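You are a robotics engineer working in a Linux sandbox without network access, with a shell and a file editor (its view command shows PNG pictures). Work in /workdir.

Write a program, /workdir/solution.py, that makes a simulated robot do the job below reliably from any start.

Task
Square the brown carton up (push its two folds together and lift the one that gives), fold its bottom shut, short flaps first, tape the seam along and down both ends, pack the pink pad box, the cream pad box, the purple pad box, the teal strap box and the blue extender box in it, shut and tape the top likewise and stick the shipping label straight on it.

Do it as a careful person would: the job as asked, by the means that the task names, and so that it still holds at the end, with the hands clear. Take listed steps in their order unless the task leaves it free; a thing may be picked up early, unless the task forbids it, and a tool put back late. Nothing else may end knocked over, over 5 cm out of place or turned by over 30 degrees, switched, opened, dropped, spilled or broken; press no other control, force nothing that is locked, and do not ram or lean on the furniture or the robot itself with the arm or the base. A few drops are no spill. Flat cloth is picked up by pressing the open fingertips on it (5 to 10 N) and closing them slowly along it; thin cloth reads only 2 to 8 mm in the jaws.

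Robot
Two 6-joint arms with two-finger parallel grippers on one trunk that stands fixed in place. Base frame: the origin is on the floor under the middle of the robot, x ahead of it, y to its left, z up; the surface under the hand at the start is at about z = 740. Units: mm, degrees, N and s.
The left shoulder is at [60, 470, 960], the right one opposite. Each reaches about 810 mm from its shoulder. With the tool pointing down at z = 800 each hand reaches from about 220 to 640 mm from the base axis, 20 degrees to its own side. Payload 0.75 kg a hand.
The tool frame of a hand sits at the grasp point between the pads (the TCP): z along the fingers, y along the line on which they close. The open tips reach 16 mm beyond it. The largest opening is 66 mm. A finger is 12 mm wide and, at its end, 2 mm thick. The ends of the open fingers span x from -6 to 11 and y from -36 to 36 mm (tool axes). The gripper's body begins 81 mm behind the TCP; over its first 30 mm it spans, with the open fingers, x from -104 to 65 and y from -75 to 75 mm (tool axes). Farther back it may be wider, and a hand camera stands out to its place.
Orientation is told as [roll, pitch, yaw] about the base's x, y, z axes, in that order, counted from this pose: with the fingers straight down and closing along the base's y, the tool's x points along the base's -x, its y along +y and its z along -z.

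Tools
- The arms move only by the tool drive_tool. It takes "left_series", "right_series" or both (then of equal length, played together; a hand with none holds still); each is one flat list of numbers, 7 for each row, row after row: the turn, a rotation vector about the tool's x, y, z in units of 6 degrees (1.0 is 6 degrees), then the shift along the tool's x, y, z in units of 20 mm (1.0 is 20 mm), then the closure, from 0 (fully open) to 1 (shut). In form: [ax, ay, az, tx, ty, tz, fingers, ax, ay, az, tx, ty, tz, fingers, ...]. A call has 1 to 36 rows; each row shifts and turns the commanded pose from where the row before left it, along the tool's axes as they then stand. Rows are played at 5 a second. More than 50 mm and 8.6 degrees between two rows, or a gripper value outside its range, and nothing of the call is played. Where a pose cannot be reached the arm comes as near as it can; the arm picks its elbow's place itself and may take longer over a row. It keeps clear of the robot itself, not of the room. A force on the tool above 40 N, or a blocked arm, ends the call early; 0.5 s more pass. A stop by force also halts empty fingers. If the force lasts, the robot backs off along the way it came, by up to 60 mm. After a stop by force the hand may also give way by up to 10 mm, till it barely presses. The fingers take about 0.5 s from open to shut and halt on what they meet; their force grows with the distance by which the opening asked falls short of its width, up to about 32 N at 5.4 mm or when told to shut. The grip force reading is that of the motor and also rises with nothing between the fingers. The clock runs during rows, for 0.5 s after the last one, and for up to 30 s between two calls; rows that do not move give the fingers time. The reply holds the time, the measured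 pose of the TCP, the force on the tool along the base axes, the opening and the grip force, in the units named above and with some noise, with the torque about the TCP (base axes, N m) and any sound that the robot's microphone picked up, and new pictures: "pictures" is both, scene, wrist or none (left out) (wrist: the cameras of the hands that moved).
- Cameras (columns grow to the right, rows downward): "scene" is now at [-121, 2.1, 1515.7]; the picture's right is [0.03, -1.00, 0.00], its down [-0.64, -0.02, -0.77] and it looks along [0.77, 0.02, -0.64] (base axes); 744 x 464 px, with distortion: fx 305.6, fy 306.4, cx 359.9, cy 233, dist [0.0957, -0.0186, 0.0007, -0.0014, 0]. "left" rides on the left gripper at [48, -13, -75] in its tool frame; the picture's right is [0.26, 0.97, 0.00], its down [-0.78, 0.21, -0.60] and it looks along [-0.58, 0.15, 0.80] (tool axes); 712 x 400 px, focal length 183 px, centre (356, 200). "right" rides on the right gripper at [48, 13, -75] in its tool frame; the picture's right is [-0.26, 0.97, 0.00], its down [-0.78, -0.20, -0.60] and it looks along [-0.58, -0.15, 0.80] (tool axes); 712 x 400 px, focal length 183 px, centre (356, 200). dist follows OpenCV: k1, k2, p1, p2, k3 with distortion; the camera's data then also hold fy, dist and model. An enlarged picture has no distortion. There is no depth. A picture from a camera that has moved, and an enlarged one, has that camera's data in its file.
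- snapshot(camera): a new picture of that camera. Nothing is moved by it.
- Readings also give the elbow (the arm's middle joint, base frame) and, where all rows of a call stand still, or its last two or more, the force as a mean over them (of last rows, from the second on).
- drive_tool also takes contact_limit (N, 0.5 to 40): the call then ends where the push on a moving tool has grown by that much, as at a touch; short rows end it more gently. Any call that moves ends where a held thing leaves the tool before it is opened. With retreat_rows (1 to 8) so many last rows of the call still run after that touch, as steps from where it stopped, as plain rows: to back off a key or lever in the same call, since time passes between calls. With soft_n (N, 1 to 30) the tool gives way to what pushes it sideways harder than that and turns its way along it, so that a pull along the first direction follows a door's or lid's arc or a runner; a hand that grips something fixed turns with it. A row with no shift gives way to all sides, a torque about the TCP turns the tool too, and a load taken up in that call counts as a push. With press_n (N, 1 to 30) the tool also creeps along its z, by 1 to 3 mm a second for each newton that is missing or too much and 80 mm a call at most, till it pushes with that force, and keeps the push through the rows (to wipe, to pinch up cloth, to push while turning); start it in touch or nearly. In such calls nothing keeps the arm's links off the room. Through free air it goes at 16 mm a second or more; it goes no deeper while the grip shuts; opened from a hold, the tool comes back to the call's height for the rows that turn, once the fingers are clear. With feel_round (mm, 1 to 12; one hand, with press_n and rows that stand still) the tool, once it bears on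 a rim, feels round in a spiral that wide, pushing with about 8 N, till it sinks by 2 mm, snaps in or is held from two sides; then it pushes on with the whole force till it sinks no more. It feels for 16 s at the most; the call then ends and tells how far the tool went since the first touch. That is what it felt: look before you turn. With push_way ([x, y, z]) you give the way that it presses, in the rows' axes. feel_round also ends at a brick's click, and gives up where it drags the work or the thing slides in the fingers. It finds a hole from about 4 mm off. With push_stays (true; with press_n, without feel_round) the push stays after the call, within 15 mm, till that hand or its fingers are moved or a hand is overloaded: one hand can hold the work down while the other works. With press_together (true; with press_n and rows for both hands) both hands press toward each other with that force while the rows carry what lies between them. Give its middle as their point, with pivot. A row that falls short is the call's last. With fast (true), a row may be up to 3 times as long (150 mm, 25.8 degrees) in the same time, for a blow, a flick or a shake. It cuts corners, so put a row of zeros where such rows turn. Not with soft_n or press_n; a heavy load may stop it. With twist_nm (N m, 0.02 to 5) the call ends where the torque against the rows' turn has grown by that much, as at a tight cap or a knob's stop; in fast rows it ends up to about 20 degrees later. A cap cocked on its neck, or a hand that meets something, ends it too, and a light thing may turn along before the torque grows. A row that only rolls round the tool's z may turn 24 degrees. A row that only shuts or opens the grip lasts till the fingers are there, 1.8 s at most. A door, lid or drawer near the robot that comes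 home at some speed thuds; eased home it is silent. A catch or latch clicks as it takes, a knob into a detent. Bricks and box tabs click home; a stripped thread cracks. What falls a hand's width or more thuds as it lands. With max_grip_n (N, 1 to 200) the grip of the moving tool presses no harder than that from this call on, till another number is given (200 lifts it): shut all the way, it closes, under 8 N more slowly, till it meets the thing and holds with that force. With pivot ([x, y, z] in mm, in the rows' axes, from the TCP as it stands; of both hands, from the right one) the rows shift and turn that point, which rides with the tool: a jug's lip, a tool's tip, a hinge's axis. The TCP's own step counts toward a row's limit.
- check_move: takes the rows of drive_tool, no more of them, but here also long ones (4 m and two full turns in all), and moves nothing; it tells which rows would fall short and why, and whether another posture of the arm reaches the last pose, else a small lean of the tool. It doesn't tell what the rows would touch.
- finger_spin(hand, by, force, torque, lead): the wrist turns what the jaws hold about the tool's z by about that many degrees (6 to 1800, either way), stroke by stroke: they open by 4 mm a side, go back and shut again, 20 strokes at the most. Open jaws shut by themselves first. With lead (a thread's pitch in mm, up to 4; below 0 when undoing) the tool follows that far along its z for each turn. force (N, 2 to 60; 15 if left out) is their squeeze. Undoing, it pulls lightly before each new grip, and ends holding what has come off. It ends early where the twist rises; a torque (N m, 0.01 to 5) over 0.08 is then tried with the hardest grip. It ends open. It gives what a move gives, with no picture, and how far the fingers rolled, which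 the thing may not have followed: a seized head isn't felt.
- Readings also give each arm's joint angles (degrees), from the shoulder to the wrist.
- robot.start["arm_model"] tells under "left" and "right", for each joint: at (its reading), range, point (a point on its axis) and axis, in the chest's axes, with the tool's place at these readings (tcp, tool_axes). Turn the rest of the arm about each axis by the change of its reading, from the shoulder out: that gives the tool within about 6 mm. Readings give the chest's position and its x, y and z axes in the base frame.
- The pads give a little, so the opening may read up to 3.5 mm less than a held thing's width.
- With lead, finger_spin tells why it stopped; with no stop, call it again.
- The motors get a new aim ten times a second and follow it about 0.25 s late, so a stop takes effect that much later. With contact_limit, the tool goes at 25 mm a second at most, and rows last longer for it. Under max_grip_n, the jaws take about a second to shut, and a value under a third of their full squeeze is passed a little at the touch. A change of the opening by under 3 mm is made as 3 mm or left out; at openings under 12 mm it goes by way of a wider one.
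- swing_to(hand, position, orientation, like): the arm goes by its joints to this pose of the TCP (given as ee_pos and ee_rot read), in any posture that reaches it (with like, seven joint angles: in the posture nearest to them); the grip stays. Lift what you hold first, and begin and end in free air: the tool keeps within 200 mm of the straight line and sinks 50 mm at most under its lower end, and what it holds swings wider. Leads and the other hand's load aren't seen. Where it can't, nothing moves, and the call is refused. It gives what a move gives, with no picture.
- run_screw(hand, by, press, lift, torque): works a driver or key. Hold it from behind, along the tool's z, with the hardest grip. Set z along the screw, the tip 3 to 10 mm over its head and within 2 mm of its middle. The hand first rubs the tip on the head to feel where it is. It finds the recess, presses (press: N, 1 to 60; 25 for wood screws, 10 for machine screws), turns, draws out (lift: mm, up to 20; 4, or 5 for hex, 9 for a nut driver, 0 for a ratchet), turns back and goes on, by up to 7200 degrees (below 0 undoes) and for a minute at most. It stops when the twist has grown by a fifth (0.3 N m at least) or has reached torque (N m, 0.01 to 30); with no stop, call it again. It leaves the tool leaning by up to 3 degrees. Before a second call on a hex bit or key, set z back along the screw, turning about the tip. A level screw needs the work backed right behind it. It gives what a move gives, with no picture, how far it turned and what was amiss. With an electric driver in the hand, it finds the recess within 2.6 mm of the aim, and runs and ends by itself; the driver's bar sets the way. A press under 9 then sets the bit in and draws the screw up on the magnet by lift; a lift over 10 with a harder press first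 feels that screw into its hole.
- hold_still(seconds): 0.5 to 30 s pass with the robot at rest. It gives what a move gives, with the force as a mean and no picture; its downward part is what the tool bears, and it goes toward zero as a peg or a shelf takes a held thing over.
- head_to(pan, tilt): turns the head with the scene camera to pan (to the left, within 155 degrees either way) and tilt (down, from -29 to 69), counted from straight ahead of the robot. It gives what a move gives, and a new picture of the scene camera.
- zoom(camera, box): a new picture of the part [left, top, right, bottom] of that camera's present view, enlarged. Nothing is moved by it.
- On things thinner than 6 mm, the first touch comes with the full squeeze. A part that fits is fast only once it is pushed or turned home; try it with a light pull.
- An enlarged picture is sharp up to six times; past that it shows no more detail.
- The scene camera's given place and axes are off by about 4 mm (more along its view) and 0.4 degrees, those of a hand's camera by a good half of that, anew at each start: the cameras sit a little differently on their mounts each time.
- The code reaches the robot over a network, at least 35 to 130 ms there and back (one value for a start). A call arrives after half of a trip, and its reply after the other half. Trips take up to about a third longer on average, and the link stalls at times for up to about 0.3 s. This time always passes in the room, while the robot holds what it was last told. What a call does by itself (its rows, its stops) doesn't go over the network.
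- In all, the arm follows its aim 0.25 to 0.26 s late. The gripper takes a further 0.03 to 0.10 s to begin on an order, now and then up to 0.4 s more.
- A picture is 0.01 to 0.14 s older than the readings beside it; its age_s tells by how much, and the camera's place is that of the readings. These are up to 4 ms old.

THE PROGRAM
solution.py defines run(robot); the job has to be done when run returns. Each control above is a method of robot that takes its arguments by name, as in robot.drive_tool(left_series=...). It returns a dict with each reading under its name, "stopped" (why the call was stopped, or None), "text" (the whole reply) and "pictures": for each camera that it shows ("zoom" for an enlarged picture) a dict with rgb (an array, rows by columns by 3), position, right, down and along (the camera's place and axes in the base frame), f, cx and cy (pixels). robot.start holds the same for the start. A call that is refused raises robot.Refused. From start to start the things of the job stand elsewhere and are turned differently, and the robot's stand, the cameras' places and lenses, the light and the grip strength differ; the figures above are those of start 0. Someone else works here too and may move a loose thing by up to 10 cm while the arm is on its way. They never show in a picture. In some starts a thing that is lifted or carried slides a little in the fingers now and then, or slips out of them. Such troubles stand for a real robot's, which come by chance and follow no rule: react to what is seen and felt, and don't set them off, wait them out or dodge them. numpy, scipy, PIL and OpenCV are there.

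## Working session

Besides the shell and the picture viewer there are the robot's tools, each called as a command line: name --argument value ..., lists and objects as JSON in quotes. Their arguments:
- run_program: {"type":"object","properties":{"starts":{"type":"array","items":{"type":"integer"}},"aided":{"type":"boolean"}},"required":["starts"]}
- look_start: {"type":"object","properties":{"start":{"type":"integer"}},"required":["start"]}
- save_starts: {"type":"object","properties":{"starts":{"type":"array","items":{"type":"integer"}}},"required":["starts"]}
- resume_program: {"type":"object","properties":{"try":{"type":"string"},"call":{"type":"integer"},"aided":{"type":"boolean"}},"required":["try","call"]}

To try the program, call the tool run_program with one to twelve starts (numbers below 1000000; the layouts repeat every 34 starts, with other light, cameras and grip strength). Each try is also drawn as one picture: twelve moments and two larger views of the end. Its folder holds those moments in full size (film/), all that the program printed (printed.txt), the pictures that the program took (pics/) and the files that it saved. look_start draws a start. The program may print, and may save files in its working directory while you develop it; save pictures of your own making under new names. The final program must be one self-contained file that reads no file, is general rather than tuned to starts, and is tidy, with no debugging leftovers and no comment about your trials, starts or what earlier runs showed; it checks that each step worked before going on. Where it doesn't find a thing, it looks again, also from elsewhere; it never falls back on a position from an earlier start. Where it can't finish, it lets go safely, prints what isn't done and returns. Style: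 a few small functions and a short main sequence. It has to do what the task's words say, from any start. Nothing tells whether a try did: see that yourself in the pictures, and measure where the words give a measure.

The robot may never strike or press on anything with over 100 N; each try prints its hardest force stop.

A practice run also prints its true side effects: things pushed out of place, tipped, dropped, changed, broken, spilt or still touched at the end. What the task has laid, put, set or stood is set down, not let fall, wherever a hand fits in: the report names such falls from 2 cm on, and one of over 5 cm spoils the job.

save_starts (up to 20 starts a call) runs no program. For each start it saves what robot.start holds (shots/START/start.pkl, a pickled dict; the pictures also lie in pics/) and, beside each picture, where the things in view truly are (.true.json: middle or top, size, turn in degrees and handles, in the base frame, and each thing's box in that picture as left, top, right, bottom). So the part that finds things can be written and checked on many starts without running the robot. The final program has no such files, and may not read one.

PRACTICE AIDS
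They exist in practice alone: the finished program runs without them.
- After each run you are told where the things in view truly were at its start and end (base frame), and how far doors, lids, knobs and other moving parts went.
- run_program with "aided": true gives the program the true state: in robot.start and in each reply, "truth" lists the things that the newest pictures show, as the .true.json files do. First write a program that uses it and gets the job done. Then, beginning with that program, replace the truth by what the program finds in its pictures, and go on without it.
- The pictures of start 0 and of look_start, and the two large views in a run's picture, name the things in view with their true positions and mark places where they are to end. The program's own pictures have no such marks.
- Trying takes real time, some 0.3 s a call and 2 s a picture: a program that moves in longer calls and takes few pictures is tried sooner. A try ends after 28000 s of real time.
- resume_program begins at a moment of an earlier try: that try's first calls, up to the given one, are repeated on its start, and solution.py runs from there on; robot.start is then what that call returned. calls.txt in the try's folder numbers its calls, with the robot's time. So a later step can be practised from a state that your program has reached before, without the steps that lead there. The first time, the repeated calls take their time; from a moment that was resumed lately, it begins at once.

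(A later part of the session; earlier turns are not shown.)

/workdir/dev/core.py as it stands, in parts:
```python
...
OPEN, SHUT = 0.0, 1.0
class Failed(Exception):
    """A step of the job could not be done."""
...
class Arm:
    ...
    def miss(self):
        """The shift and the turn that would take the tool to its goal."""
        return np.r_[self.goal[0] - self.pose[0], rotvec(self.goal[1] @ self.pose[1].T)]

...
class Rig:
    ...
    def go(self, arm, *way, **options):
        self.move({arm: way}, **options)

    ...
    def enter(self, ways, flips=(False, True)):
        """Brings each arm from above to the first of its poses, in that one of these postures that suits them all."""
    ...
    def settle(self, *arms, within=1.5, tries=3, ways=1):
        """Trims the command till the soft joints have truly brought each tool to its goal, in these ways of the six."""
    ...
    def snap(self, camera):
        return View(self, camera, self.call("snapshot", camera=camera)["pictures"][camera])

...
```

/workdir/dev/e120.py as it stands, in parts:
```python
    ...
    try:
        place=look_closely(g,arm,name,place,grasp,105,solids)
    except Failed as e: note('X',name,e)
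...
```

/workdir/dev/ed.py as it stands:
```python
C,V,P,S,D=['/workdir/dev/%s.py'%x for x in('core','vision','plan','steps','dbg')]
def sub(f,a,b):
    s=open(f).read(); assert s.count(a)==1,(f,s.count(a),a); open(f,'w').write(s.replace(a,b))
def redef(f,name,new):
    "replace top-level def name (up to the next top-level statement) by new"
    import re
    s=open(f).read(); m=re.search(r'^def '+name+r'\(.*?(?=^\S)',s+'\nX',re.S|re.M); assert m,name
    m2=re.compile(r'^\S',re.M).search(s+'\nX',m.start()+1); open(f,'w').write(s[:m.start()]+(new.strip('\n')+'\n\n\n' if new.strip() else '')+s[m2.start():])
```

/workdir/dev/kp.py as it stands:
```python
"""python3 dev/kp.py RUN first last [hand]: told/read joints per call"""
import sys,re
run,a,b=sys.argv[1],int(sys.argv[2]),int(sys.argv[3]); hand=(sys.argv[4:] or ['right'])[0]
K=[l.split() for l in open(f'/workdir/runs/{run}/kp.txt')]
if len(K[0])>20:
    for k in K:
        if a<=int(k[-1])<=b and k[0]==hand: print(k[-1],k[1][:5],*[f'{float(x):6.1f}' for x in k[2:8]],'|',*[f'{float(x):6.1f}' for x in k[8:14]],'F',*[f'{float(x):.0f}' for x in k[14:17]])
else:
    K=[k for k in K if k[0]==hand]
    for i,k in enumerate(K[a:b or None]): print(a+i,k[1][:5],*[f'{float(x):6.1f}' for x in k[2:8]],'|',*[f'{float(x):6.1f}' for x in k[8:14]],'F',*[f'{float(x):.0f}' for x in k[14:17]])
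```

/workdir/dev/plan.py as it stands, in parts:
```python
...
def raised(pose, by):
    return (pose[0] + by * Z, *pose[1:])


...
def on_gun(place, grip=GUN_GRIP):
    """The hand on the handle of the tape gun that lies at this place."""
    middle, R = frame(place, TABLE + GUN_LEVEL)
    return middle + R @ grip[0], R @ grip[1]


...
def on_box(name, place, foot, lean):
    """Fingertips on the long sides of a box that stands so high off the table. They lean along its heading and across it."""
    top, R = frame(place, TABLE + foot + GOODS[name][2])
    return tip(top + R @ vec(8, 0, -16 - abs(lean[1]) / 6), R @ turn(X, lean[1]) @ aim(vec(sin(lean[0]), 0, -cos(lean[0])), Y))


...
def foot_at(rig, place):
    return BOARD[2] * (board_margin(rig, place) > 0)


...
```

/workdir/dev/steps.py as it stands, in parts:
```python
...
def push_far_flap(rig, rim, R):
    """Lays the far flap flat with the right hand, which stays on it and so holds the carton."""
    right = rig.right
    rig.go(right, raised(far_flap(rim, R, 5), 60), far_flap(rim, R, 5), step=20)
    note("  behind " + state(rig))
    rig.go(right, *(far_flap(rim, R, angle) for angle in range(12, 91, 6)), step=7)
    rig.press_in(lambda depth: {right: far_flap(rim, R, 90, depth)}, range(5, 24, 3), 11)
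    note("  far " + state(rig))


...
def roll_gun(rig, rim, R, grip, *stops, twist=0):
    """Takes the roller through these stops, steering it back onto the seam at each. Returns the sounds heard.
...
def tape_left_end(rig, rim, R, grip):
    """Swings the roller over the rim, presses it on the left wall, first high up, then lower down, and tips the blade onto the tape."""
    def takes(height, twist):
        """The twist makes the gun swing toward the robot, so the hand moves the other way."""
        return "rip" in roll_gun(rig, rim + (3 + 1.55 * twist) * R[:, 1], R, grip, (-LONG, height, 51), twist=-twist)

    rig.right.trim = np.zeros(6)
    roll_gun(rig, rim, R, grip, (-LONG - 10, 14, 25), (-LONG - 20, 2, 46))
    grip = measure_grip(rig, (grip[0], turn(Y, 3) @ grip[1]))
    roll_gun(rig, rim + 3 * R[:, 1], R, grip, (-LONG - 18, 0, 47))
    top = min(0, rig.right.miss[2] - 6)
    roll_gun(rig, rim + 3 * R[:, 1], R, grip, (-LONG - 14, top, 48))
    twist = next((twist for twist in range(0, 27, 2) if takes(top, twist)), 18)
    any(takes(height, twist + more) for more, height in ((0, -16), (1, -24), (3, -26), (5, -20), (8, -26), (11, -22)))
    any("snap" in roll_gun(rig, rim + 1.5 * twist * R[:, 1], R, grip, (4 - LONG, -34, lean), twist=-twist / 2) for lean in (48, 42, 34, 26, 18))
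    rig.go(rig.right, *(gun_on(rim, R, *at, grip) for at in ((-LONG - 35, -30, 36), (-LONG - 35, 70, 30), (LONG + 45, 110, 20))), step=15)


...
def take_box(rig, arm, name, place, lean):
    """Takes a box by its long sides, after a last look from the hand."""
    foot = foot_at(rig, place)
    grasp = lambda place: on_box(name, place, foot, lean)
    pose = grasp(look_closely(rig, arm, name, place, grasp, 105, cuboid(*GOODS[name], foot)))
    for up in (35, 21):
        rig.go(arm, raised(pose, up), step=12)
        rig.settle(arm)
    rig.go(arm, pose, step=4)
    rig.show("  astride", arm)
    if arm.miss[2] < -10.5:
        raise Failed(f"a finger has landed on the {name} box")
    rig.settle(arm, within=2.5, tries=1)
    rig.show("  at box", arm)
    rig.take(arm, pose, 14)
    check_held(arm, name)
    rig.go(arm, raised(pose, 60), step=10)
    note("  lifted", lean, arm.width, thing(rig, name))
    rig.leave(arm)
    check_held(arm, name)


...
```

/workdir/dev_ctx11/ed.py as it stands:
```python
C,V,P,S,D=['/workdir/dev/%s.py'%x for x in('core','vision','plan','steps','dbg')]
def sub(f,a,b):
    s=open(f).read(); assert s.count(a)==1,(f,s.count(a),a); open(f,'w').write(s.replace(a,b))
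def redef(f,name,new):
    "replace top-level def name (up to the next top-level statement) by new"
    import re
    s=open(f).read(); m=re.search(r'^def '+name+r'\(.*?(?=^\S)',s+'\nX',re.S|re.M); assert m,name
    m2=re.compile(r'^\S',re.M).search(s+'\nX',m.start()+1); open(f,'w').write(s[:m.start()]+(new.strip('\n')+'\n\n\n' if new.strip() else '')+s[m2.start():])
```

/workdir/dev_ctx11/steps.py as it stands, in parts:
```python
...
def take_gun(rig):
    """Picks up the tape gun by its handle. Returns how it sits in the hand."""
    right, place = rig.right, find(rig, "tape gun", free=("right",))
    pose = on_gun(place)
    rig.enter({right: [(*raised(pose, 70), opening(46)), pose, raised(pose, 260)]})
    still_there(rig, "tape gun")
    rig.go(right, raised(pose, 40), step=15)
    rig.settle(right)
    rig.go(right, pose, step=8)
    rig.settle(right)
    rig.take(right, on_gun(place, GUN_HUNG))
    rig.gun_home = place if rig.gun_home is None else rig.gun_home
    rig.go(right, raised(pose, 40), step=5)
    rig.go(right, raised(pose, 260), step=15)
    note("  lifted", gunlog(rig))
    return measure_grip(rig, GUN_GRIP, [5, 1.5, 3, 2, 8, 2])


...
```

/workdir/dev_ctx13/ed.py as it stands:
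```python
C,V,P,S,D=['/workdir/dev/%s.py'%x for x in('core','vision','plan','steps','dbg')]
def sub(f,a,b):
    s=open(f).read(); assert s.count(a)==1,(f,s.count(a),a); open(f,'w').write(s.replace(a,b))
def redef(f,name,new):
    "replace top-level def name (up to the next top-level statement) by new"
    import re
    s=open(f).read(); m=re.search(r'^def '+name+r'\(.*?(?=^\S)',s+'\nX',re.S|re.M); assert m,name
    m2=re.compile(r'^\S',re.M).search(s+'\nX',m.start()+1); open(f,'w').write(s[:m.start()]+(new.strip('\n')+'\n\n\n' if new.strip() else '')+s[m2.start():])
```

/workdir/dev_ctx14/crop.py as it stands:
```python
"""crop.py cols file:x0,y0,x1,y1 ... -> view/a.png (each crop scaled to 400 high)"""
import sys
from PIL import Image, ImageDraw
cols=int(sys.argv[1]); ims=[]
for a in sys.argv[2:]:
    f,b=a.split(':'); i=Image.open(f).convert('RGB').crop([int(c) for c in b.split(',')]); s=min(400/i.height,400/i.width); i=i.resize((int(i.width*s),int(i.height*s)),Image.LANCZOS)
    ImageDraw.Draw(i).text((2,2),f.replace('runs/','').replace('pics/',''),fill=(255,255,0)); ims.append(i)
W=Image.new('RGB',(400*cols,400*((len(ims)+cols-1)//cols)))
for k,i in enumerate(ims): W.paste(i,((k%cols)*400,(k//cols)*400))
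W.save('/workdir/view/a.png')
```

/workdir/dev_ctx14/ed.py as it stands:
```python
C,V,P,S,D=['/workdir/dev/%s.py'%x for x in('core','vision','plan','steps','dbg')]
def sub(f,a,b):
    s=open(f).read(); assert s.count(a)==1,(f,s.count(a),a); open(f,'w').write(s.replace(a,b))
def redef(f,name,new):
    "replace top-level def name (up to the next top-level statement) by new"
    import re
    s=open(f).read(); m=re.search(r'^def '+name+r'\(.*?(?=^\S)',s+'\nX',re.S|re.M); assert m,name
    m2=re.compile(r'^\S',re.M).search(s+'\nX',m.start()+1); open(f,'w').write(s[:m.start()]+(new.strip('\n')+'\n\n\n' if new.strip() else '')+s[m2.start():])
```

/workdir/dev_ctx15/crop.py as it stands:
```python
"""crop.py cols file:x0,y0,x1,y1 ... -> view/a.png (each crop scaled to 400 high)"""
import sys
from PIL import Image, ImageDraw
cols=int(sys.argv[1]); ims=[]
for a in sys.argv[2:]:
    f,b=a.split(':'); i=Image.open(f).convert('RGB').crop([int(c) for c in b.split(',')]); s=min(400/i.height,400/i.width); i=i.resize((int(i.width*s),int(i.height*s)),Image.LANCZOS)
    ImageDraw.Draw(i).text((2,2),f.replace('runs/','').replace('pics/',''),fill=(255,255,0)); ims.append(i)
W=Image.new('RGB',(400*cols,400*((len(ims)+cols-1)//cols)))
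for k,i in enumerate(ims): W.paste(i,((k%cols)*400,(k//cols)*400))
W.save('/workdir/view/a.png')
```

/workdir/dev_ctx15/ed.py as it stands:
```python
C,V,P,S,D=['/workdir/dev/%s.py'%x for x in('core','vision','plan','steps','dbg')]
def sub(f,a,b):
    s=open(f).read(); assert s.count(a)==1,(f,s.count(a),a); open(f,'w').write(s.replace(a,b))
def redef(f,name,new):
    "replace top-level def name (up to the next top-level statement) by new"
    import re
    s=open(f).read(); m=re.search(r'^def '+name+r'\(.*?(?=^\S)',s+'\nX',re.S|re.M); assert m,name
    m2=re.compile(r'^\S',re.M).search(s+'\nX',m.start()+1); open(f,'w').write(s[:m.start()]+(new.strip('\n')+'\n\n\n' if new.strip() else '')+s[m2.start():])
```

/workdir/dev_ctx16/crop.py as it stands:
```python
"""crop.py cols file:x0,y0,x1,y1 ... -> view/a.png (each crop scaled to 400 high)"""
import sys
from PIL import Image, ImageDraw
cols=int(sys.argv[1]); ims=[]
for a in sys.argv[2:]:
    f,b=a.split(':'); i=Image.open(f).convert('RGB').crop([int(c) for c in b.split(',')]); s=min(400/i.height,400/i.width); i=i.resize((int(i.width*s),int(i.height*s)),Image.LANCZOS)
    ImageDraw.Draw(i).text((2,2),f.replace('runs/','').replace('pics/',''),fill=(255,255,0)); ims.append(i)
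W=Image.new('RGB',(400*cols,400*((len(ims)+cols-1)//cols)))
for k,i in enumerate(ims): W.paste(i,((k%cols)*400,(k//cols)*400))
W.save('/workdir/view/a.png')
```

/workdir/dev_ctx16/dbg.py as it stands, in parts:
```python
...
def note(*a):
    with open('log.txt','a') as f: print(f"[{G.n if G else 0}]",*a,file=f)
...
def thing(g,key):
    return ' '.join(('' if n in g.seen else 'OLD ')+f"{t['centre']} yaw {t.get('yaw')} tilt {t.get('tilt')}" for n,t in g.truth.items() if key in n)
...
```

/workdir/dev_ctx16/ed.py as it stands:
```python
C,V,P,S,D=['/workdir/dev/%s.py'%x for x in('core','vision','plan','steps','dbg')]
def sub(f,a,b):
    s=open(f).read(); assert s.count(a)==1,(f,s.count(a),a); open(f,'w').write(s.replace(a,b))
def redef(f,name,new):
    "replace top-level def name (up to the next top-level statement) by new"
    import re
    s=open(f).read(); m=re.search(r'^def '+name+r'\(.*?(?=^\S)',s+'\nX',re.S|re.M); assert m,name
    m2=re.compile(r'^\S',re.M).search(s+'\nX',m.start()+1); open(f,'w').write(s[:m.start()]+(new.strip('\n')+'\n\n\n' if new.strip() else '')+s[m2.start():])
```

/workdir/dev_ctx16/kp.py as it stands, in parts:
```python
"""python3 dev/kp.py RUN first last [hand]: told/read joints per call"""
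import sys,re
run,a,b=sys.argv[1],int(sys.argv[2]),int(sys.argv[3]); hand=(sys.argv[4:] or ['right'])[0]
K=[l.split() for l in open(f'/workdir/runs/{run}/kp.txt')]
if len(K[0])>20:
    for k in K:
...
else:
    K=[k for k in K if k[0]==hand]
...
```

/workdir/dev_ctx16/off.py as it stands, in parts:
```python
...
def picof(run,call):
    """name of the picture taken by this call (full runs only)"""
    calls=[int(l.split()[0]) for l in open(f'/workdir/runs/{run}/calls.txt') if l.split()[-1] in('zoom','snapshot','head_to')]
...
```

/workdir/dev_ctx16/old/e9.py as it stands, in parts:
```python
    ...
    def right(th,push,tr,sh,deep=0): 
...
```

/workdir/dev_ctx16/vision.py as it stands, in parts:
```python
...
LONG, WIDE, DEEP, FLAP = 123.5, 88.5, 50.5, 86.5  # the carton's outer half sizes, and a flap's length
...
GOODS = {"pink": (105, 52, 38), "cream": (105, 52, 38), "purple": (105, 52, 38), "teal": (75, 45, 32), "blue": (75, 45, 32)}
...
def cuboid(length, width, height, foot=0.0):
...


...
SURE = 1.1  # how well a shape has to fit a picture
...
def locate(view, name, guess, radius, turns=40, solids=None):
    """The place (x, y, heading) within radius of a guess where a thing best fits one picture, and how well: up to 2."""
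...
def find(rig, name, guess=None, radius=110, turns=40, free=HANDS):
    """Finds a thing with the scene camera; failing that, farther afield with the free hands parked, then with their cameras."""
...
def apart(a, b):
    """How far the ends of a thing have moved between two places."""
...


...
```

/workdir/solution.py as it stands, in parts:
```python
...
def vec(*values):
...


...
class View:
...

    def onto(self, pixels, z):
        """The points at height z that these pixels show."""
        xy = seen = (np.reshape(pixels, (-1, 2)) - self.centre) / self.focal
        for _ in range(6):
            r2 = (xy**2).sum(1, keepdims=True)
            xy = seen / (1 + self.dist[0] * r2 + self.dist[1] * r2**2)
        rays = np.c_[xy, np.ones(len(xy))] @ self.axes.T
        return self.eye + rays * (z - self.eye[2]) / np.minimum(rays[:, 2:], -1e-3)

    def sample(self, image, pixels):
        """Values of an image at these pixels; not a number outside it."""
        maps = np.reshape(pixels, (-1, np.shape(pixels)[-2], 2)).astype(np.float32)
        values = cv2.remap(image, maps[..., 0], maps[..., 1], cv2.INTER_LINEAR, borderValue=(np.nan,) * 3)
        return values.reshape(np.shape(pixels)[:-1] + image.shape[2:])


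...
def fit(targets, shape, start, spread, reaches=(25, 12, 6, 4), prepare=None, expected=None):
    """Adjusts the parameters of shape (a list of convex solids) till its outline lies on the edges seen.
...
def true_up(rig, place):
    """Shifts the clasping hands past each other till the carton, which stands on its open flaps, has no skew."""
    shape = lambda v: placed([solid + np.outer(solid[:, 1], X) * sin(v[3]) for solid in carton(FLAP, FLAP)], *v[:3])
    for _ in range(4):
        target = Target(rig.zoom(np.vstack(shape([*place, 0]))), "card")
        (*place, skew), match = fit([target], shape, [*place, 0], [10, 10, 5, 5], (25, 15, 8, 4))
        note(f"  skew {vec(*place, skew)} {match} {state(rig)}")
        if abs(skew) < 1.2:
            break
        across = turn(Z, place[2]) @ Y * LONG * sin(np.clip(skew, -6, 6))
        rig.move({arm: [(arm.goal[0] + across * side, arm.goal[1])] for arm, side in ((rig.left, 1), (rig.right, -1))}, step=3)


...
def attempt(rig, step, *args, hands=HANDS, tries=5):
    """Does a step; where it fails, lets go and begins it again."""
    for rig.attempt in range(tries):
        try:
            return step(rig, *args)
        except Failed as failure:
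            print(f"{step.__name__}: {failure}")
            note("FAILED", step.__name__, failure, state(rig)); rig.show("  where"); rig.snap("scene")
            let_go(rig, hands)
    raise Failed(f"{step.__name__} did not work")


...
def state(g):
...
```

```bash
cd /workdir && grep -n "warm left" runs/106_start124/log.txt runs/106_start130/log.txt | cut -c1-120; cat > /tmp/p.py <<'EOF'
exec(open('/workdir/dev/off.py').read())
import re
fs=[]
for r in('106_start124','106_start130'):
    calls=[int(re.match(r'\[(\d+)\]',l)[1]) for l in open(f'/workdir/runs/{r}/log.txt') if 'warm left' in l]
    for c in calls[0],calls[2]: fs.append(f'runs/{r}/pics/{picof(r,c)}.png:200,40,520,300')
os.system('python3 dev/crop.py 4 '+' '.join(fs))
EOF
python3 /tmp/p.py
```

```text
runs/106_start124/log.txt:166:[296]   warm left ['0.5' '1.16' '0.51']
runs/106_start124/log.txt:176:[323]   warm left ['0.51' '1.15' '0.51']
runs/106_start124/log.txt:268:[456]   warm left ['1.13' '1.17' '0.51']
runs/106_start124/log.txt:525:[949]   warm left ['1.16' '1.24' '0.51']
runs/106_start130/log.txt:185:[320]   warm left ['0.52' '0.54' '0.53']
runs/106_start130/log.txt:195:[347]   warm left ['0.53' '0.54' '0.53']
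runs/106_start130/log.txt:289:[487]   warm left ['1.16' '1.21' '0.53']
runs/106_start130/log.txt:542:[998]   warm left ['1.16' '1.22' '0.54']
```

View /workdir/view/a.png

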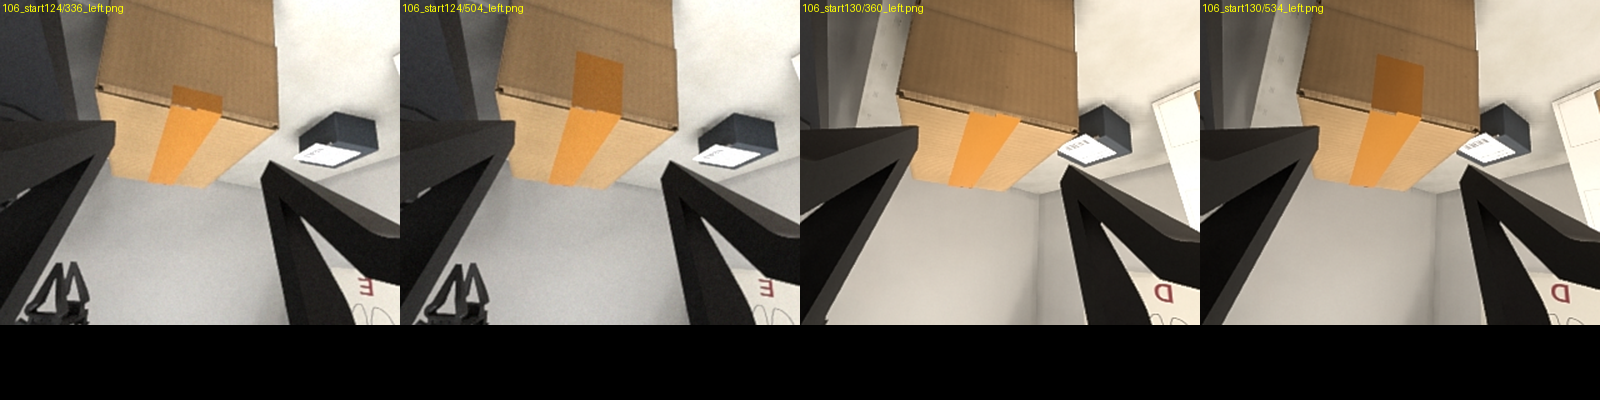

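```bash
cd /workdir && awk 'NR>=150 && NR<=182' runs/106_start130/log.txt | grep "roll \|heard\|grip\|stopped" | sed 's/ ax \[[^]]*\]//; s/the commanded pose.*//' | cut -c1-150 | head -24; python3 dev/kp.py 106_start130 268 276 right | cut -c1-130
```

```text
[269]   roll [-138.   -6.   48.] w 21.9 l 46 t 8 m [0. 0. 0.] true [-151.   -3.  -16.] mine [-143.   -2.  -13.] F 10
[270]   roll [-124.   -6.   51.] w 21.9 l 50 t 9 m [3. 1. 2.] true [-142.    1.  -12.] mine [-129.    0.  -10.] F 37
[271]   roll [-124.   -6.   51.] w 21.9 l 50 t 8 m [ 2.  1. -6.] true [-141.    3.   -4.] mine [-125.   -1.    0.] F 26
[272]   roll [-124.   -6.   51.] w 21.9 l 53 t 8 m [ 2. -0. -7.] true [-139.    4.    1.] mine [-122.   -2.    4.] F 34
[273]   roll [-124.   -6.   51.] w 21.9 l 54 t 8 m [ 2. -0. -7.] true [-138.    8.    4.] mine [-116.   -4.    8.] F 35
[274]   roll [-124.   -6.   51.] w 21.9 l 56 t 8 m [ 3. -1. -5.] true [-135.   10.    7.] mine [-113.   -5.   10.] F 17
[275]   roll [-124.   -6.   51.] w 21.9 l 58 t 7 m [ 2. -0. -6.] true [-130.   10.   12.] mine [-108.   -8.   14.] F 35
[276]   roll [-124.   -6.   51.] w 21.9 l 58 t 7 m [ 1. -0. -6.] true [-126.   12.   14.] mine [-105.   -8.   17.] F 4
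[277]   roll [-124.   -6.   51.] w 21.9 l 61 t 6 m [-0. -1. -6.] true [-120.   13.   20.] mine [-98.  -9.  22.] F 35
[278]   roll [-124.   -6.   51.] w 21.9 l 62 t 6 m [-1. -1. -6.] true [-117.   15.   22.] mine [-95. -10.  26.] F 31
[279]   roll [-124.   -6.   51.] w 21.9 l 64 t 7 m [-0.  0. -7.] true [-114.   19.   29.] mine [-92. -11.  31.] F 34
[280]   roll [-124.   -6.   51.] w 21.9 l 66 t 7 m [ 1.  1. -6.] true [-110.   19.   32.] mine [-90. -13.  33.] F 35
[281]   roll [-124.   -6.   51.] w 21.9 l 67 t 6 m [-0.  0. -7.] true [-107.   21.   37.] mine [-86. -13.  39.] F 34
[282]   roll [-124.   -6.   51.] w 21.9 l 68 t 6 m [-0. -1. -7.] true [-105.   25.   40.] mine [-83. -14.  43.] F 16
[283]   roll [-124.   -6.   51.] w 21.9 l 70 t 7 m [-0.  0. -3.] true [-101.   27.   42.] mine [-80. -15.  43.] F 3
[284]   roll [-124.  -16.   51.] w 21.9 l 65 t 7 m [ 3. -1.  2.] true [-114.   19.   13.] mine [-93. -12.  15.] F 40
[285]   ! drive_tool ['stopped in row 1 (right hand): the force on the tool passed its limit at 40 N (the readings are from after the stop); 
[285]   roll [-124.  -24.   51.] w 21.9 l 65 t 7 m [0. 0. 0.] true [-114.   18.   12.] mine [-93. -13.  15.] F 8
[286]   roll [-124.  -26.   51.] w 21.9 l 66 t 7 m [-0. -0. -4.] true [-108.   22.   12.] mine [-87. -12.  15.] F 39
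[287]   roll [-124.  -20.   51.] w 21.9 l 68 t 7 m [-1. -1. -7.] true [-105.   25.   25.] mine [-84. -12.  26.] F 30
[288]   ! drive_tool ['heard: snap']
[288]   roll [-124.  -26.   51.] w 21.9 l 69 t 7 m [ -1.   1. -11.] true [-102.   26.   26.] mine [-81. -15.  28.] F 22
[289]   roll [-124.  -22.   51.] w 21.9 l 71 t 6 m [-1. -0. -9.] true [-98.  30.  36.] mine [-78. -15.  36.] F 31
[290]   ! drive_tool ['stopped in row 3 (right hand): the force on the tool passed its limit at 40 N (the readings are from after the stop); 
270 drive   86.8   48.5   39.8  -79.3   99.7 -139.2 |   87.2   51.6   38.7  -78.4   99.3 -138.6 F 1 37 -4
271 drive   86.5   51.3   37.4  -79.4   99.7 -141.9 |   86.9   51.7   37.1  -78.9   99.5 -141.2 F -2 -25 -6
272 drive   86.1   51.8   36.3  -78.7   99.0 -144.8 |   86.5   52.4   35.5  -78.7   99.2 -144.4 F -3 -33 -8
273 drive   85.8   52.3   35.1  -78.6   98.9 -147.6 |   86.1   52.5   35.1  -78.4   98.8 -147.2 F -4 -34 -8
274 drive   85.5   53.0   33.8  -79.0   98.9 -150.1 |   85.8   54.0   32.6  -78.6   98.9 -150.4 F -2 -17 -4
275 drive   85.3   53.6   32.8  -79.3   98.8 -152.6 |   85.6   54.3   31.8  -78.8   98.9 -152.8 F -4 -34 -8
276 drive   85.0   54.0   32.0  -79.4   98.6 -155.0 |   85.3   54.5   31.6  -78.8   98.6 -154.3 F -1 -3 -2
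```

```bash
cd /workdir && grep -H "FAILED.*left the tool" runs/{9[0-9],10[0-9]}_start*/log.txt | sed 's/runs\///; s/\/log.txt//; s/a move was cut short: stopped in//; s/: the held.*//' | cut -c1-90; ls -d runs/{9[0-9],10[0-9]}_start* | wc -l;  grep -l "CK pink" runs/*_start*/log.txt | wc -l; grep -H "FAILED.*not in the hand" runs/{9[0-9],10[0-9]}_start*/log.txt | sed 's/runs\///; s/\/log.txt//; s/ C.*//' | cut -c1-90
```

```text
104_start90:[1115] FAILED return_gun  row 6 (right hand)
105_start100:[385] FAILED pack  row 4 (left hand)
105_start100:[473] FAILED pack  row 1 (left hand)
105_start94:[275] FAILED close  row 4 (right hand)
106_start119:[543] FAILED pack  row 6 (left hand)
106_start119:[791] FAILED close  row 4 (right hand)
54
61
100_start70:[861] FAILED pack the purple box is not in the hand
104_start86:[436] FAILED pack the cream box is not in the hand
104_start88:[481] FAILED pack the cream box is not in the hand
104_start90:[770] FAILED pack the blue box is not in the hand
104_start91:[498] FAILED pack the cream box is not in the hand
105_start101:[442] FAILED pack the pink box is not in the hand
105_start101:[630] FAILED pack the teal box is not in the hand
105_start101:[714] FAILED pack the blue box is not in the hand
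105_start103:[576] FAILED pack the teal box is not in the hand
105_start94:[390] FAILED pack the pink box is not in the hand
105_start94:[573] FAILED pack the teal box is not in the hand
105_start94:[653] FAILED pack the blue box is not in the hand
105_start95:[596] FAILED pack the blue box is not in the hand
105_start97:[563] FAILED pack the teal box is not in the hand
105_start97:[642] FAILED pack the blue box is not in the hand
105_start98:[437] FAILED pack the cream box is not in the hand
105_start98:[569] FAILED pack the teal box is not in the hand
105_start98:[656] FAILED pack the blue box is not in the hand
105_start99:[760] FAILED pack the teal box is not in the hand
105_start99:[834] FAILED pack the blue box is not in the hand
106_start111:[574] FAILED pack the cream box is not in the hand
106_start129:[448] FAILED pack the pink box is not in the hand
106_start129:[480] FAILED pack the pink box is not in the hand
106_start136:[542] FAILED pack the teal box is not in the handgrep: runs/9[0-9]_start*/log.txt: No such file or directory
ls: cannot access 'runs/9[0-9]_start*': No such file or directory
grep: runs/9[0-9]_start*/log.txt: No such file or directory
```

```bash
cd /workdir && cat > /tmp/ed2.py <<'EOF'
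exec(open('dev/ed.py').read())
redef(S,'look_closely','''
def look_closely(rig, arm, name, place, within, solids=None):
    """Where a hand's camera sees a thing that should be so near this place. It may be dazzled, so a later attempt does without it."""
    seen, quality = locate(rig.snap(arm.hand), name, place, 25, 8, solids)
    note("  seen", place, seen, thing(rig, name))
    if quality < SURE and rig.attempt:
        return place
    if quality < SURE or apart(seen, place) > within:
        raise Failed(f"the {name} is not seen in its place")
    return seen
''')
sub(S,'''    right = rig.right
    place = look_closely(rig, right, "tape gun", find(rig, "tape gun", free=("right",)), on_gun, 170, flips=(False,))
    pose = on_gun(place)
''','''    right, place = rig.right, find(rig, "tape gun", free=("right",))
    p, R = on_gun(place)
    rig.enter({right: [(p - 170 * R[:, 2], R, OPEN)]}, flips=(False,))
    place = look_closely(rig, right, "tape gun", place, 25)
    pose = on_gun(place)
''')
sub(S,'''    """Takes a box by its long sides, after a last look from the hand."""
    foot = foot_at(rig, place)
    grasp = lambda place: on_box(name, place, foot, lean)
    pose = grasp(look_closely(rig, arm, name, place, grasp, 105, cuboid(*GOODS[name], foot)))
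    for up in (35, 21):
        rig.go(arm, raised(pose, up), step=12)
        rig.settle(arm)
    rig.go(arm, pose, step=4)
''','''    """Takes a box by its long sides, watching it from the hand till the fingers are just over it."""
    foot = foot_at(rig, place)
    pose = on_box(name, place, foot, lean)
    rig.enter({arm: [(*raised(pose, 70), OPEN), pose]})
    for up, within in (38, 25), (21, 6):
        rig.go(arm, raised(pose, up), step=12)
        rig.settle(arm)
        place = look_closely(rig, arm, name, place, within, cuboid(*GOODS[name], foot))
        pose = on_box(name, place, foot, lean)
    rig.go(arm, pose, step=4)
''')
sub(S,'''    top = min(0, rig.right.miss[2] - 6)
    roll_gun(rig, rim + 3 * R[:, 1], R, grip, (-LONG - 14, top, 48))
    twist = next((twist for twist in range(0, 27, 2) if takes(top, twist)), 18)
''','''    high_up = lambda: np.clip(rig.right.miss[2] - 6, -14, 0)
    roll_gun(rig, rim + 3 * R[:, 1], R, grip, (-LONG - 14, high_up(), 48))
    twist = next((twist for twist in range(0, 27, 2) if takes(high_up(), twist)), 18)
''')
EOF
python3 /tmp/ed2.py; cat dev/build.py; sed -n 60,236p dev/vision.py
```

```text
"""build.py 'stage code' [rundir ckname]...   (stage code is python run with g; ck('name') saves a checkpoint)"""
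import sys,base64,zlib,os,glob
s=''.join(open(f'/workdir/dev/{p}.py').read() for p in ('core','vision','plan','steps','dbg'))
code=sys.argv[1]
if code.endswith('.py'): code=open('/workdir/dev/'+code).read()
s+='\nCODE='+repr(code)+'\nCK={}\n'
for run,name in zip(sys.argv[2::2],sys.argv[3::2]):
    d=sorted(glob.glob(f'/workdir/runs/{run}*'))[0]; n,t=open(f'{d}/ck_{name}.txt').read().split()
    s+=f'CK[{t}]="'+base64.b64encode(zlib.compress(open(f'{d}/ck_{name}.pkl','rb').read())).decode()+'"\n'
    print('resume',os.path.basename(d),'at',n,t)
open('/workdir/solution.py','w').write(s); compile(s,'s','exec'); compile(code,'c','exec')
    rows = []
    for a, b in zip(first, first[1:]):
        hull = a + cv2.convexHull(pixels[a:b].astype(np.float32), returnPoints=False)[:, 0]
        cv2.fillConvexPoly(cover, np.round(pixels[hull] * 16).astype(np.int32), 1, shift=4)
        for i, j in zip(hull, np.roll(hull, -1)):
            side = pixels[j] - pixels[i]
            count = int(min(norm(side), 1500) / spacing)
            rows += [(i, j, (k + 0.5) / count, side[1] / norm(side), -side[0] / norm(side)) for k in range(count)]
    rows = np.reshape(rows, (-1, 5))
    blend = np.zeros((len(rows), len(corners)))
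    blend[np.arange(len(rows)), rows[:, 0].astype(int)] = 1 - rows[:, 2]
    blend[np.arange(len(rows)), rows[:, 1].astype(int)] = rows[:, 2]
    if not len(rows):
        return blend, rows[:, 3:]
    beyond = view.project(blend @ corners)[:, None] + rows[:, None, 3:] * vec(2, 5)[:, None]
    free = view.sample(cover.astype(np.float32), beyond).max(1) < 0.5
    return blend[free], rows[free, 3:]


def find_edges(target, solids, reach):
    """Matches the solids' outline with the thing's edges in the picture, within reach pixels."""
    blend, normals = outline(target.view, solids)
    if not len(blend):
        return blend, normals, normals, 0
    pixels = target.view.project(blend @ np.vstack(solids))
    steps = np.arange(-reach - 4, reach + 4.1, 0.5)
    mask, hidden, signal = np.moveaxis(target.view.sample(target.layers, pixels[:, None] + normals[:, None] * steps[:, None]), -1, 0)
    fall = np.nan_to_num(signal[:, 6:-10] - signal[:, 10:-6])
    plain = (mask[:, :-16] > 0.5) & (mask[:, 16:] < 0.5) & (hidden[:, 16:] < 0.5)
    score = np.where(plain, fall, 0) / (1 + (steps[8:-8] / reach) ** 2)
    best = score[:, 1:-1].argmax(1) + 1
    a, b, c = (fall[np.arange(len(best)), best + k] for k in (-1, 0, 1))
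    offset = steps[8 + best] + 0.25 * np.clip((a - c) / np.minimum(a - 2 * b + c, -1e-6), -2, 2)
    good = score.max(1) > 0.02
    in_sight = good | (hidden[:, len(steps) // 2 + 8] < 0.5)
    return blend[good], normals[good], (pixels + normals * offset[:, None])[good], in_sight.sum()


def fit(targets, shape, start, spread, reaches=(25, 12, 6, 4), prepare=None, expected=None):
    """Adjusts the parameters of shape (a list of convex solids) till its outline lies on the edges seen.

    spread tells how far each may be from what is expected. Returns them, and the share of the
    outline in sight that then matches, for each picture.
    """
    values, spread = np.array(start, float), np.array(spread, float)
    expected = values.copy() if expected is None else expected

    def misses(values):
        if prepare:
            prepare(values)
        corners = np.vstack(shape(values))
        return [((t.view.project(blend @ corners) - seen) * normals).sum(1) for t, (blend, normals, seen, _) in zip(targets, edges)]

    for reach in reaches:
        if prepare:
            prepare(values)
        edges = [find_edges(t, shape(values), reach) for t in targets]
        for _ in range(3):
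            miss = np.concatenate(misses(values))
            slopes = np.column_stack([(np.concatenate(misses(values + d)) - miss) * 100 for d in np.diag(spread / 100)])
            scale = reach / 5
            weight = 0.3 / (scale**2 + miss**2)
            values += spread * np.linalg.solve((slopes.T * weight) @ slopes + np.eye(len(values)),
                                               -(slopes.T * weight) @ miss - (values - expected) / spread)
    return values, [(np.abs(m) < 2.5).sum() / max(e[3], 12) for m, e in zip(misses(values), edges)]


# ---------------------------------------------------------------- the things

LONG, WIDE, DEEP, FLAP = 123.5, 88.5, 50.5, 86.5  # the carton's outer half sizes, and a flap's length
UNDER = {"bottom": FLAP, "top": 3.5}  # how high its walls are off the table with this side up
GOODS = {"pink": (105, 52, 38), "cream": (105, 52, 38), "purple": (105, 52, 38), "teal": (75, 45, 32), "blue": (75, 45, 32)}
BOARD, LABEL = (350, 170, 8), (114, 76, 1)
GUN_LEVEL, LABEL_LEVEL = 29.0, 74.0  # above the table
ROLLER = vec(104, -60, 0)  # the tape gun's roller, from the middle of the roll


def moved(solids, p, R=np.eye(3)):
    return [solid @ R.T + p for solid in solids]


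def placed(solids, x, y, yaw, z=TABLE):
    return moved(solids, vec(x, y, z), turn(Z, yaw))


def frame(place, z=TABLE):
    return vec(*place[:2], z), turn(Z, place[2])


def block(xs, ys, zs):
    return np.array([(x, y, z) for x in xs for y in ys for z in zs], float)


def cuboid(length, width, height, foot=0.0):
    return [block((-length / 2, length / 2), (-width / 2, width / 2), (foot, foot + height))]


def arc(x, y, radius, angles, zs=(-22, 26)):
    return np.array([(x + radius * cos(a), y + radius * sin(a), z) for a in angles for z in zs])


def gun_parts():
    """The tape gun's red core and handle, from the middle of its roll, with x along the handle to the nose."""
    handle = np.vstack([block((-187, -59), (-37, -17), (-15, 13)), block((-189, -57), (-34.5, -19.5), (-17, 15))])
    return [arc(0, 0, 36, range(0, 360, 15), (26,)), handle]


def whole_gun():
    """The same with the roll and the tape that runs from it round the roller."""
    roller = arc(*ROLLER[:2], 13, range(206, 341, 15))
    return [arc(0, 0, 54, range(0, 360, 15)), gun_parts()[1], np.vstack([arc(0, 0, 54, [26]), roller[:2]]), roller]


def flat_carton():
    """The upper faces of the flat carton. x runs from fold to fold, the raised one ahead."""
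    def sheet(x0, x1, half, z0, z1):
        return np.array([(x, y, z) for x, z in ((x0, z0), (x1, z1)) for y in (-half, half)], float)
    return [sheet(-206, -35, 47, 7.5, 13.5), sheet(-202.5, -38, 133.5, 7.5, 13.5), sheet(-35, 206, 51, 13.5, 13.5),
            sheet(-32, 202.5, 137, 13.5, 13.5), sheet(-202.5, 32, 137, 3.5, 3.5), sheet(38, 202.5, 133.5, 3.5, 9.5)]


def carton(under, over):
    """The squared carton on the table, from below the middle of its walls, with flaps that stand out by so much below and above."""
    def ring(inset, low, high):
        return np.vstack([block((inset - 120, 120 - inset), (-WIDE, WIDE), (low, high)),
                          block((-LONG, LONG), (inset - 85, 85 - inset), (low + 4, high - 4))])
    return [ring(0, under, under + 2 * DEEP), ring(3.5, 0, under + 2 * DEEP + over)]


def long_flaps(under, *angles):
    """The near long flap, and the far one, turned in by these angles."""
    hinge, flap = vec(0, 3.5 - WIDE, under + 2 * DEEP), block((3.5 - LONG, LONG - 3.5), (-3.5, 0), (0, FLAP))
    return [(flap @ turn(X, angle) + hinge) * vec(1, side, 1) for angle, side in zip(angles, (1, -1))]


def lying_carton(angle=90.0, far=FLAP):
    """The carton as a tube on its side, with its end walls raised by angle."""
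    def laid(x, y, z):
        inner = np.clip(y, -85, 85)
        return x + inner * cos(angle), z - FLAP - DEEP, 3.5 + (inner + 85) * sin(angle) + y - inner
    return [np.column_stack(laid(*solid.T)) for solid in carton(FLAP, far)]


SURE = 1.1  # how well a shape has to fit a picture
SHAPES = {  # how each thing is seen
    "flat carton": ("card", flat_carton()),
    "lying carton": ("card", lying_carton()),
    "lying taped carton": ("card", lying_carton(far=3.5)),
    **{f"carton with its {side} {state}": ("card", solids) for side, under in UNDER.items() for state, solids in (
        ("open", carton(under, FLAP)), ("ajar", carton(under, 3.5) + long_flaps(under, 22)),
        ("loose", carton(under, 3.5) + long_flaps(under, 51, 51)), ("shut", carton(under, 1)))},
    "tape gun": ("red", moved(gun_parts(), GUN_LEVEL * Z)),
    "roller": ("black", None),
    "goods board": ("board", cuboid(*BOARD)),
    "label": ("white", cuboid(*LABEL, LABEL_LEVEL)),
    "stuck label": ("white", cuboid(*LABEL, UNDER["top"] + 2 * DEEP + 1)),
    **{name: (name, cuboid(*size, 4)) for name, size in GOODS.items()}}
FACES = {"carton with its bottom shut": "taped", "lying taped carton": "plain", "carton with its top open": "hollow"}


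def locate(view, name, guess, radius, turns=40, solids=None):
    """The place (x, y, heading) within radius of a guess where a thing best fits one picture, and how well: up to 2."""
    target, solids = Target(view, SHAPES[name][0]), solids or SHAPES[name][1]
    place, score = search(target, solids, guess, radius, np.arange(-turns, turns + 1, 8))
    place, score = search(target, solids, place, 25, np.arange(-6, 7, 2))
    scale = view.focal[0] / norm(view.eye - frame(place)[0])
    fits = [fit([target], lambda v: placed(solids, *v), start, [8, 8, 5], np.ceil(scale * vec(10, 5, 2) + 2)) for start in (place, guess)]
    place, (match,) = max(fits, key=lambda found: found[1])
    note(f"  locate {name} {view.camera} {place} score {score:.2f} match {match:.2f}")
    return place, score + match * (score > 0.4)


def surroundings(name, guess, radius):
    corners = np.vstack(placed(SHAPES[name][1], *guess))
    return np.vstack([corners + radius * way for way in (X, -X, Y, -Y)])
```

```bash
cd /workdir && sed -i 's/for up, within in (38, 25), (21, 6):/for up, within in (38, 25), (21, 4):/' dev/steps.py && cat > dev/final.py <<'EOF'
"""Builds the final solution.py: the four parts without their logging; reports unused names and long lines."""
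import ast,re,sys,builtins
s=''.join(open(f'/workdir/dev/{p}.py').read() for p in ('core','vision','plan','steps'))
lines=s.split('\n'); drop=set()
for n in ast.walk(ast.parse(s)):
    if isinstance(n,ast.Expr) and isinstance(n.value,ast.Call) and ast.unparse(n.value.func) in('note','rig.show','ck','self.show'):
        drop|=set(range(n.lineno-1,n.end_lineno))
s='\n'.join(l for i,l in enumerate(lines) if i not in drop).rstrip('\n')+'\n'
tree=ast.parse(s)
loads=lambda t:{n.id for n in ast.walk(t) if isinstance(n,ast.Name) and isinstance(n.ctx,ast.Load)}
stores=lambda t:{n.id for n in ast.walk(t) if isinstance(n,ast.Name) and isinstance(n.ctx,ast.Store)}
top={n.name for n in tree.body if isinstance(n,(ast.FunctionDef,ast.ClassDef))}|set().union(*(stores(n) for n in tree.body if isinstance(n,ast.Assign)))
top|={(a.asname or a.name) for n in tree.body if isinstance(n,(ast.Import,ast.ImportFrom)) for a in n.names}
print('unused top:',top-loads(tree)-{'run'})
attrs={n.attr for n in ast.walk(tree) if isinstance(n,ast.Attribute) and isinstance(n.ctx,ast.Load)}
print('unused attrs:',{n.attr for n in ast.walk(tree) if isinstance(n,ast.Attribute)}-attrs,{m.name for c in tree.body if isinstance(c,ast.ClassDef) for m in c.body if isinstance(m,ast.FunctionDef)}-attrs-{'__init__'})
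for f in [m for n in tree.body for m in (n.body if isinstance(n,ast.ClassDef) else [n]) if isinstance(m,ast.FunctionDef)]:
    args={a.arg for a in ast.walk(f) if isinstance(a,ast.arg)}; inner={n.name for n in ast.walk(f) if isinstance(n,ast.FunctionDef)}|{n.name for n in ast.walk(f) if isinstance(n,ast.ExceptHandler)}
    un=(stores(f)|args)-loads(f)-{'_','self'}
    if un: print('unused in',f.name,un)
    un=loads(f)-stores(f)-args-inner-top-set(dir(builtins))
    if un: print('UNDEFINED in',f.name,un)
print(len(s.split('\n')),'lines;',sum(len(l)>140 for l in s.split('\n')),'over 140; longest',max(map(len,s.split('\n'))))
open(sys.argv[1] if len(sys.argv)>1 else '/workdir/solution.py','w').write(s)
EOF
python3 dev/final.py /tmp/final.py; sed -n 266,361p dev/vision.py
```

```text
unused top: set()
unused attrs: set() {'onto'}
unused in play {'rows'}
unused in true_up {'match'}
1816 lines; 5 over 140; longest 156


def recognise(rig, names, guess, radius=110):
    """Which of these shapes the carton has now. Those with the same outline are told apart by their upper sides."""
    park(rig, *HANDS)
    view = rig.zoom(np.vstack([surroundings(name, guess, radius) for name in names]), margin=0)
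    found = {name: locate(view, name, guess, radius) for name in names}
    alike = set(names) <= set(FACES)
    name = max(found, key=lambda name: found[name][1] + (alike and FACES[name] == upper_face(view, found[name][0])))
    if found[name][1] > SURE:
        rig.places["carton"] = found[name][0]
    return name


def find_opened(rig, guess):
    """The place of the carton that lies on its side, and the angle to which its end walls have risen."""
    target = Target(rig.zoom(np.vstack(placed(cuboid(620, 400, 180), *guess)), margin=0), "card")
    trials = [(*search(target, lying_carton(angle), guess, 160, range(-20, 21, 10)), angle) for angle in (2, 15, 30, 50, 70, 90, 110)]
    place, score, angle = max(trials, key=lambda trial: trial[1])
    values, (match,) = fit([target], lambda v: placed(lying_carton(v[3]), *v[:3]), [*place, angle], [15, 15, 6, 12], (25, 15, 8, 4))
    note(f"  opened {values} score {score:.2f} match {match:.2f} | {state(rig)}")
    if score + match < 0.9:
        raise Failed("the carton was not found")
    return values[:3], values[3]


def table_edge(view):
    """The x at which the bright table begins."""
    xs = np.arange(130, 380, 4)
    light = view.sample(tints(view.colour)[0], view.project(block(xs, range(-450, 300, 10), (TABLE,))).reshape(len(xs), -1, 2))
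    return xs[np.cumsum(np.nansum(np.sign(light - 0.62), axis=1)).argmin()] + 2.0


def apart(a, b):
    """How far the ends of a thing have moved between two places."""
    return norm((a - b)[:2]) + 1.5 * abs(wrap(a[2] - b[2]))


# ---------------------------------------------------------------- calibration

def park(rig, *hands):
    rig.leave(*map(rig.arms.get, hands))
    for arm in map(rig.arms.get, hands):
        side = np.sign(SHOULDER[arm.hand][1])
        if norm(arm.pose[0] - vec(220, 400 * side, 1100)) > 15:
            rig.swing(arm, vec(220, 400 * side, 1100), turn(Z, -20 * side) @ DOWN)


def survey_poses(arm, middle):
    """Four unlike postures from which a hand's camera sees a place."""
    out = (middle - SHOULDER[arm.hand]) * vec(1, 1, 0)
    ahead, side = unit(out), np.cross(Z, unit(out))
    for back, aside, height, twist in ((30, 0, 270, 0), (50, 120, 240, 50), (140, 0, 340, 0), (50, -110, 240, -50)):
        p = middle - (back + 0.85 * max(0, norm(out) - 560)) * ahead + aside * side + height * Z
        yield p, aim(middle - p, side) @ turn(Z, twist) @ turn(Y, 10)


def calibrate(rig):
    """Finds the joints' zero errors and the cameras' mounting errors from many views of the flat carton."""
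    park(rig, *HANDS)
    rig.look_ahead()
    place = find(rig, "flat carton", (440, -150, -90), 230)
    targets = [Target(rig.zoom(np.vstack(placed(flat_carton(), *place))), "card")]
    for arm in rig.arms.values():
        for pose in survey_poses(arm, frame(place)[0]):
            rig.swing(arm, *pose)
            targets.append(Target(rig.snap(arm.hand), "card"))
        park(rig, arm.hand)
    if apart(place, find(rig, "flat carton")) > 8:
        raise Failed("the flat carton has been moved")
    parts = {"scene": slice(3, 9), "left": slice(9, 24), "right": slice(24, 39)}

    def prepare(values):
        for t in targets:
            t.view.place(values[parts[t.view.camera]])

    arm_spread = [2, 0.5, 0.5, 3, 2, 3, 2.5, 2.5, 1.5, 0.25, 0.25, 0.25, 2, 2, 2]
    values, match = fit(targets, lambda v: placed(flat_carton(), *v[:3]), [*place] + [0] * 36,
                        [20, 20, 3, 0.4, 0.4, 0.4, 4, 4, 6] + 2 * arm_spread, (45, 30, 20, 12, 6, 4, 3), prepare)
    note(f"  calibrate {np.round(match, 2).tolist()} {values}")
    if np.mean(match) < 0.6:
        raise Failed("the cameras' pictures do not agree")
    rig.scene_errors, rig.left.errors, rig.right.errors = (values[part] for part in parts.values())
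    for arm in rig.arms.values():
        arm.goal = arm.pose


def survey(rig):
    """Finds all the things of the job."""
    rig.edge = table_edge(rig.snap("scene"))
    x, y, _ = find(rig, "flat carton")
    board = find(rig, "goods board", (x, y + 360, 0), 170)
    for name in GOODS:
        find(rig, name, board, 190, 88)
    find(rig, "tape gun", (x + 40, y - 300, 0), 190, 48)
    find(rig, "label", (x + 220, y - 130, 0), 160, 48)
```

```bash
cd /workdir && cat > /tmp/ed3.py <<'EOF'
exec(open('dev/ed.py').read())
s=open(C).read(); a=s.index('    def onto('); b=s.index('    def sample('); onto=s[a:b]; open(C,'w').write(s[:a]+s[b:])
open(D,'a').write('\n'+'\n'.join(l[4:] for l in onto.split('\n'))+'View.onto=onto\n')
sub(S,'(*place, skew), match = fit(','(*place, skew), _ = fit(')
sub(S,'{vec(*place, skew)} {match} ','{vec(*place, skew)} ')
sub(S,'''        except Failed as failure:
            print(f"{step.__name__}: {failure}")
            note("FAILED", step.__name__, failure, state(rig));''','''        except Exception as failure:
            print(f"{step.__name__}: {failure}")
            note("FAILED", step.__name__, failure if isinstance(failure, Failed) else __import__("traceback").format_exc(), state(rig));''')
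EOF
python3 /tmp/ed3.py; python3 dev/final.py; awk 'length>140{print FILENAME": "FNR": "length}' solution.py; grep -n "note\|show(\|thing(\|gunlog" solution.py | head -5; python3 -c "
import ast;ast.parse(open('/workdir/solution.py').read())"; cp solution.py final_v1.py
```

```text
unused top: set()
unused attrs: set() set()
unused in play {'rows'}
1807 lines; 5 over 140; longest 156
solution.py: 118: 141
solution.py: 238: 143
solution.py: 435: 149
solution.py: 1092: 156
solution.py: 1532: 144
235:        """Makes a call that moves these arms, notes the sounds heard, and fails if they did not get through it."""
```

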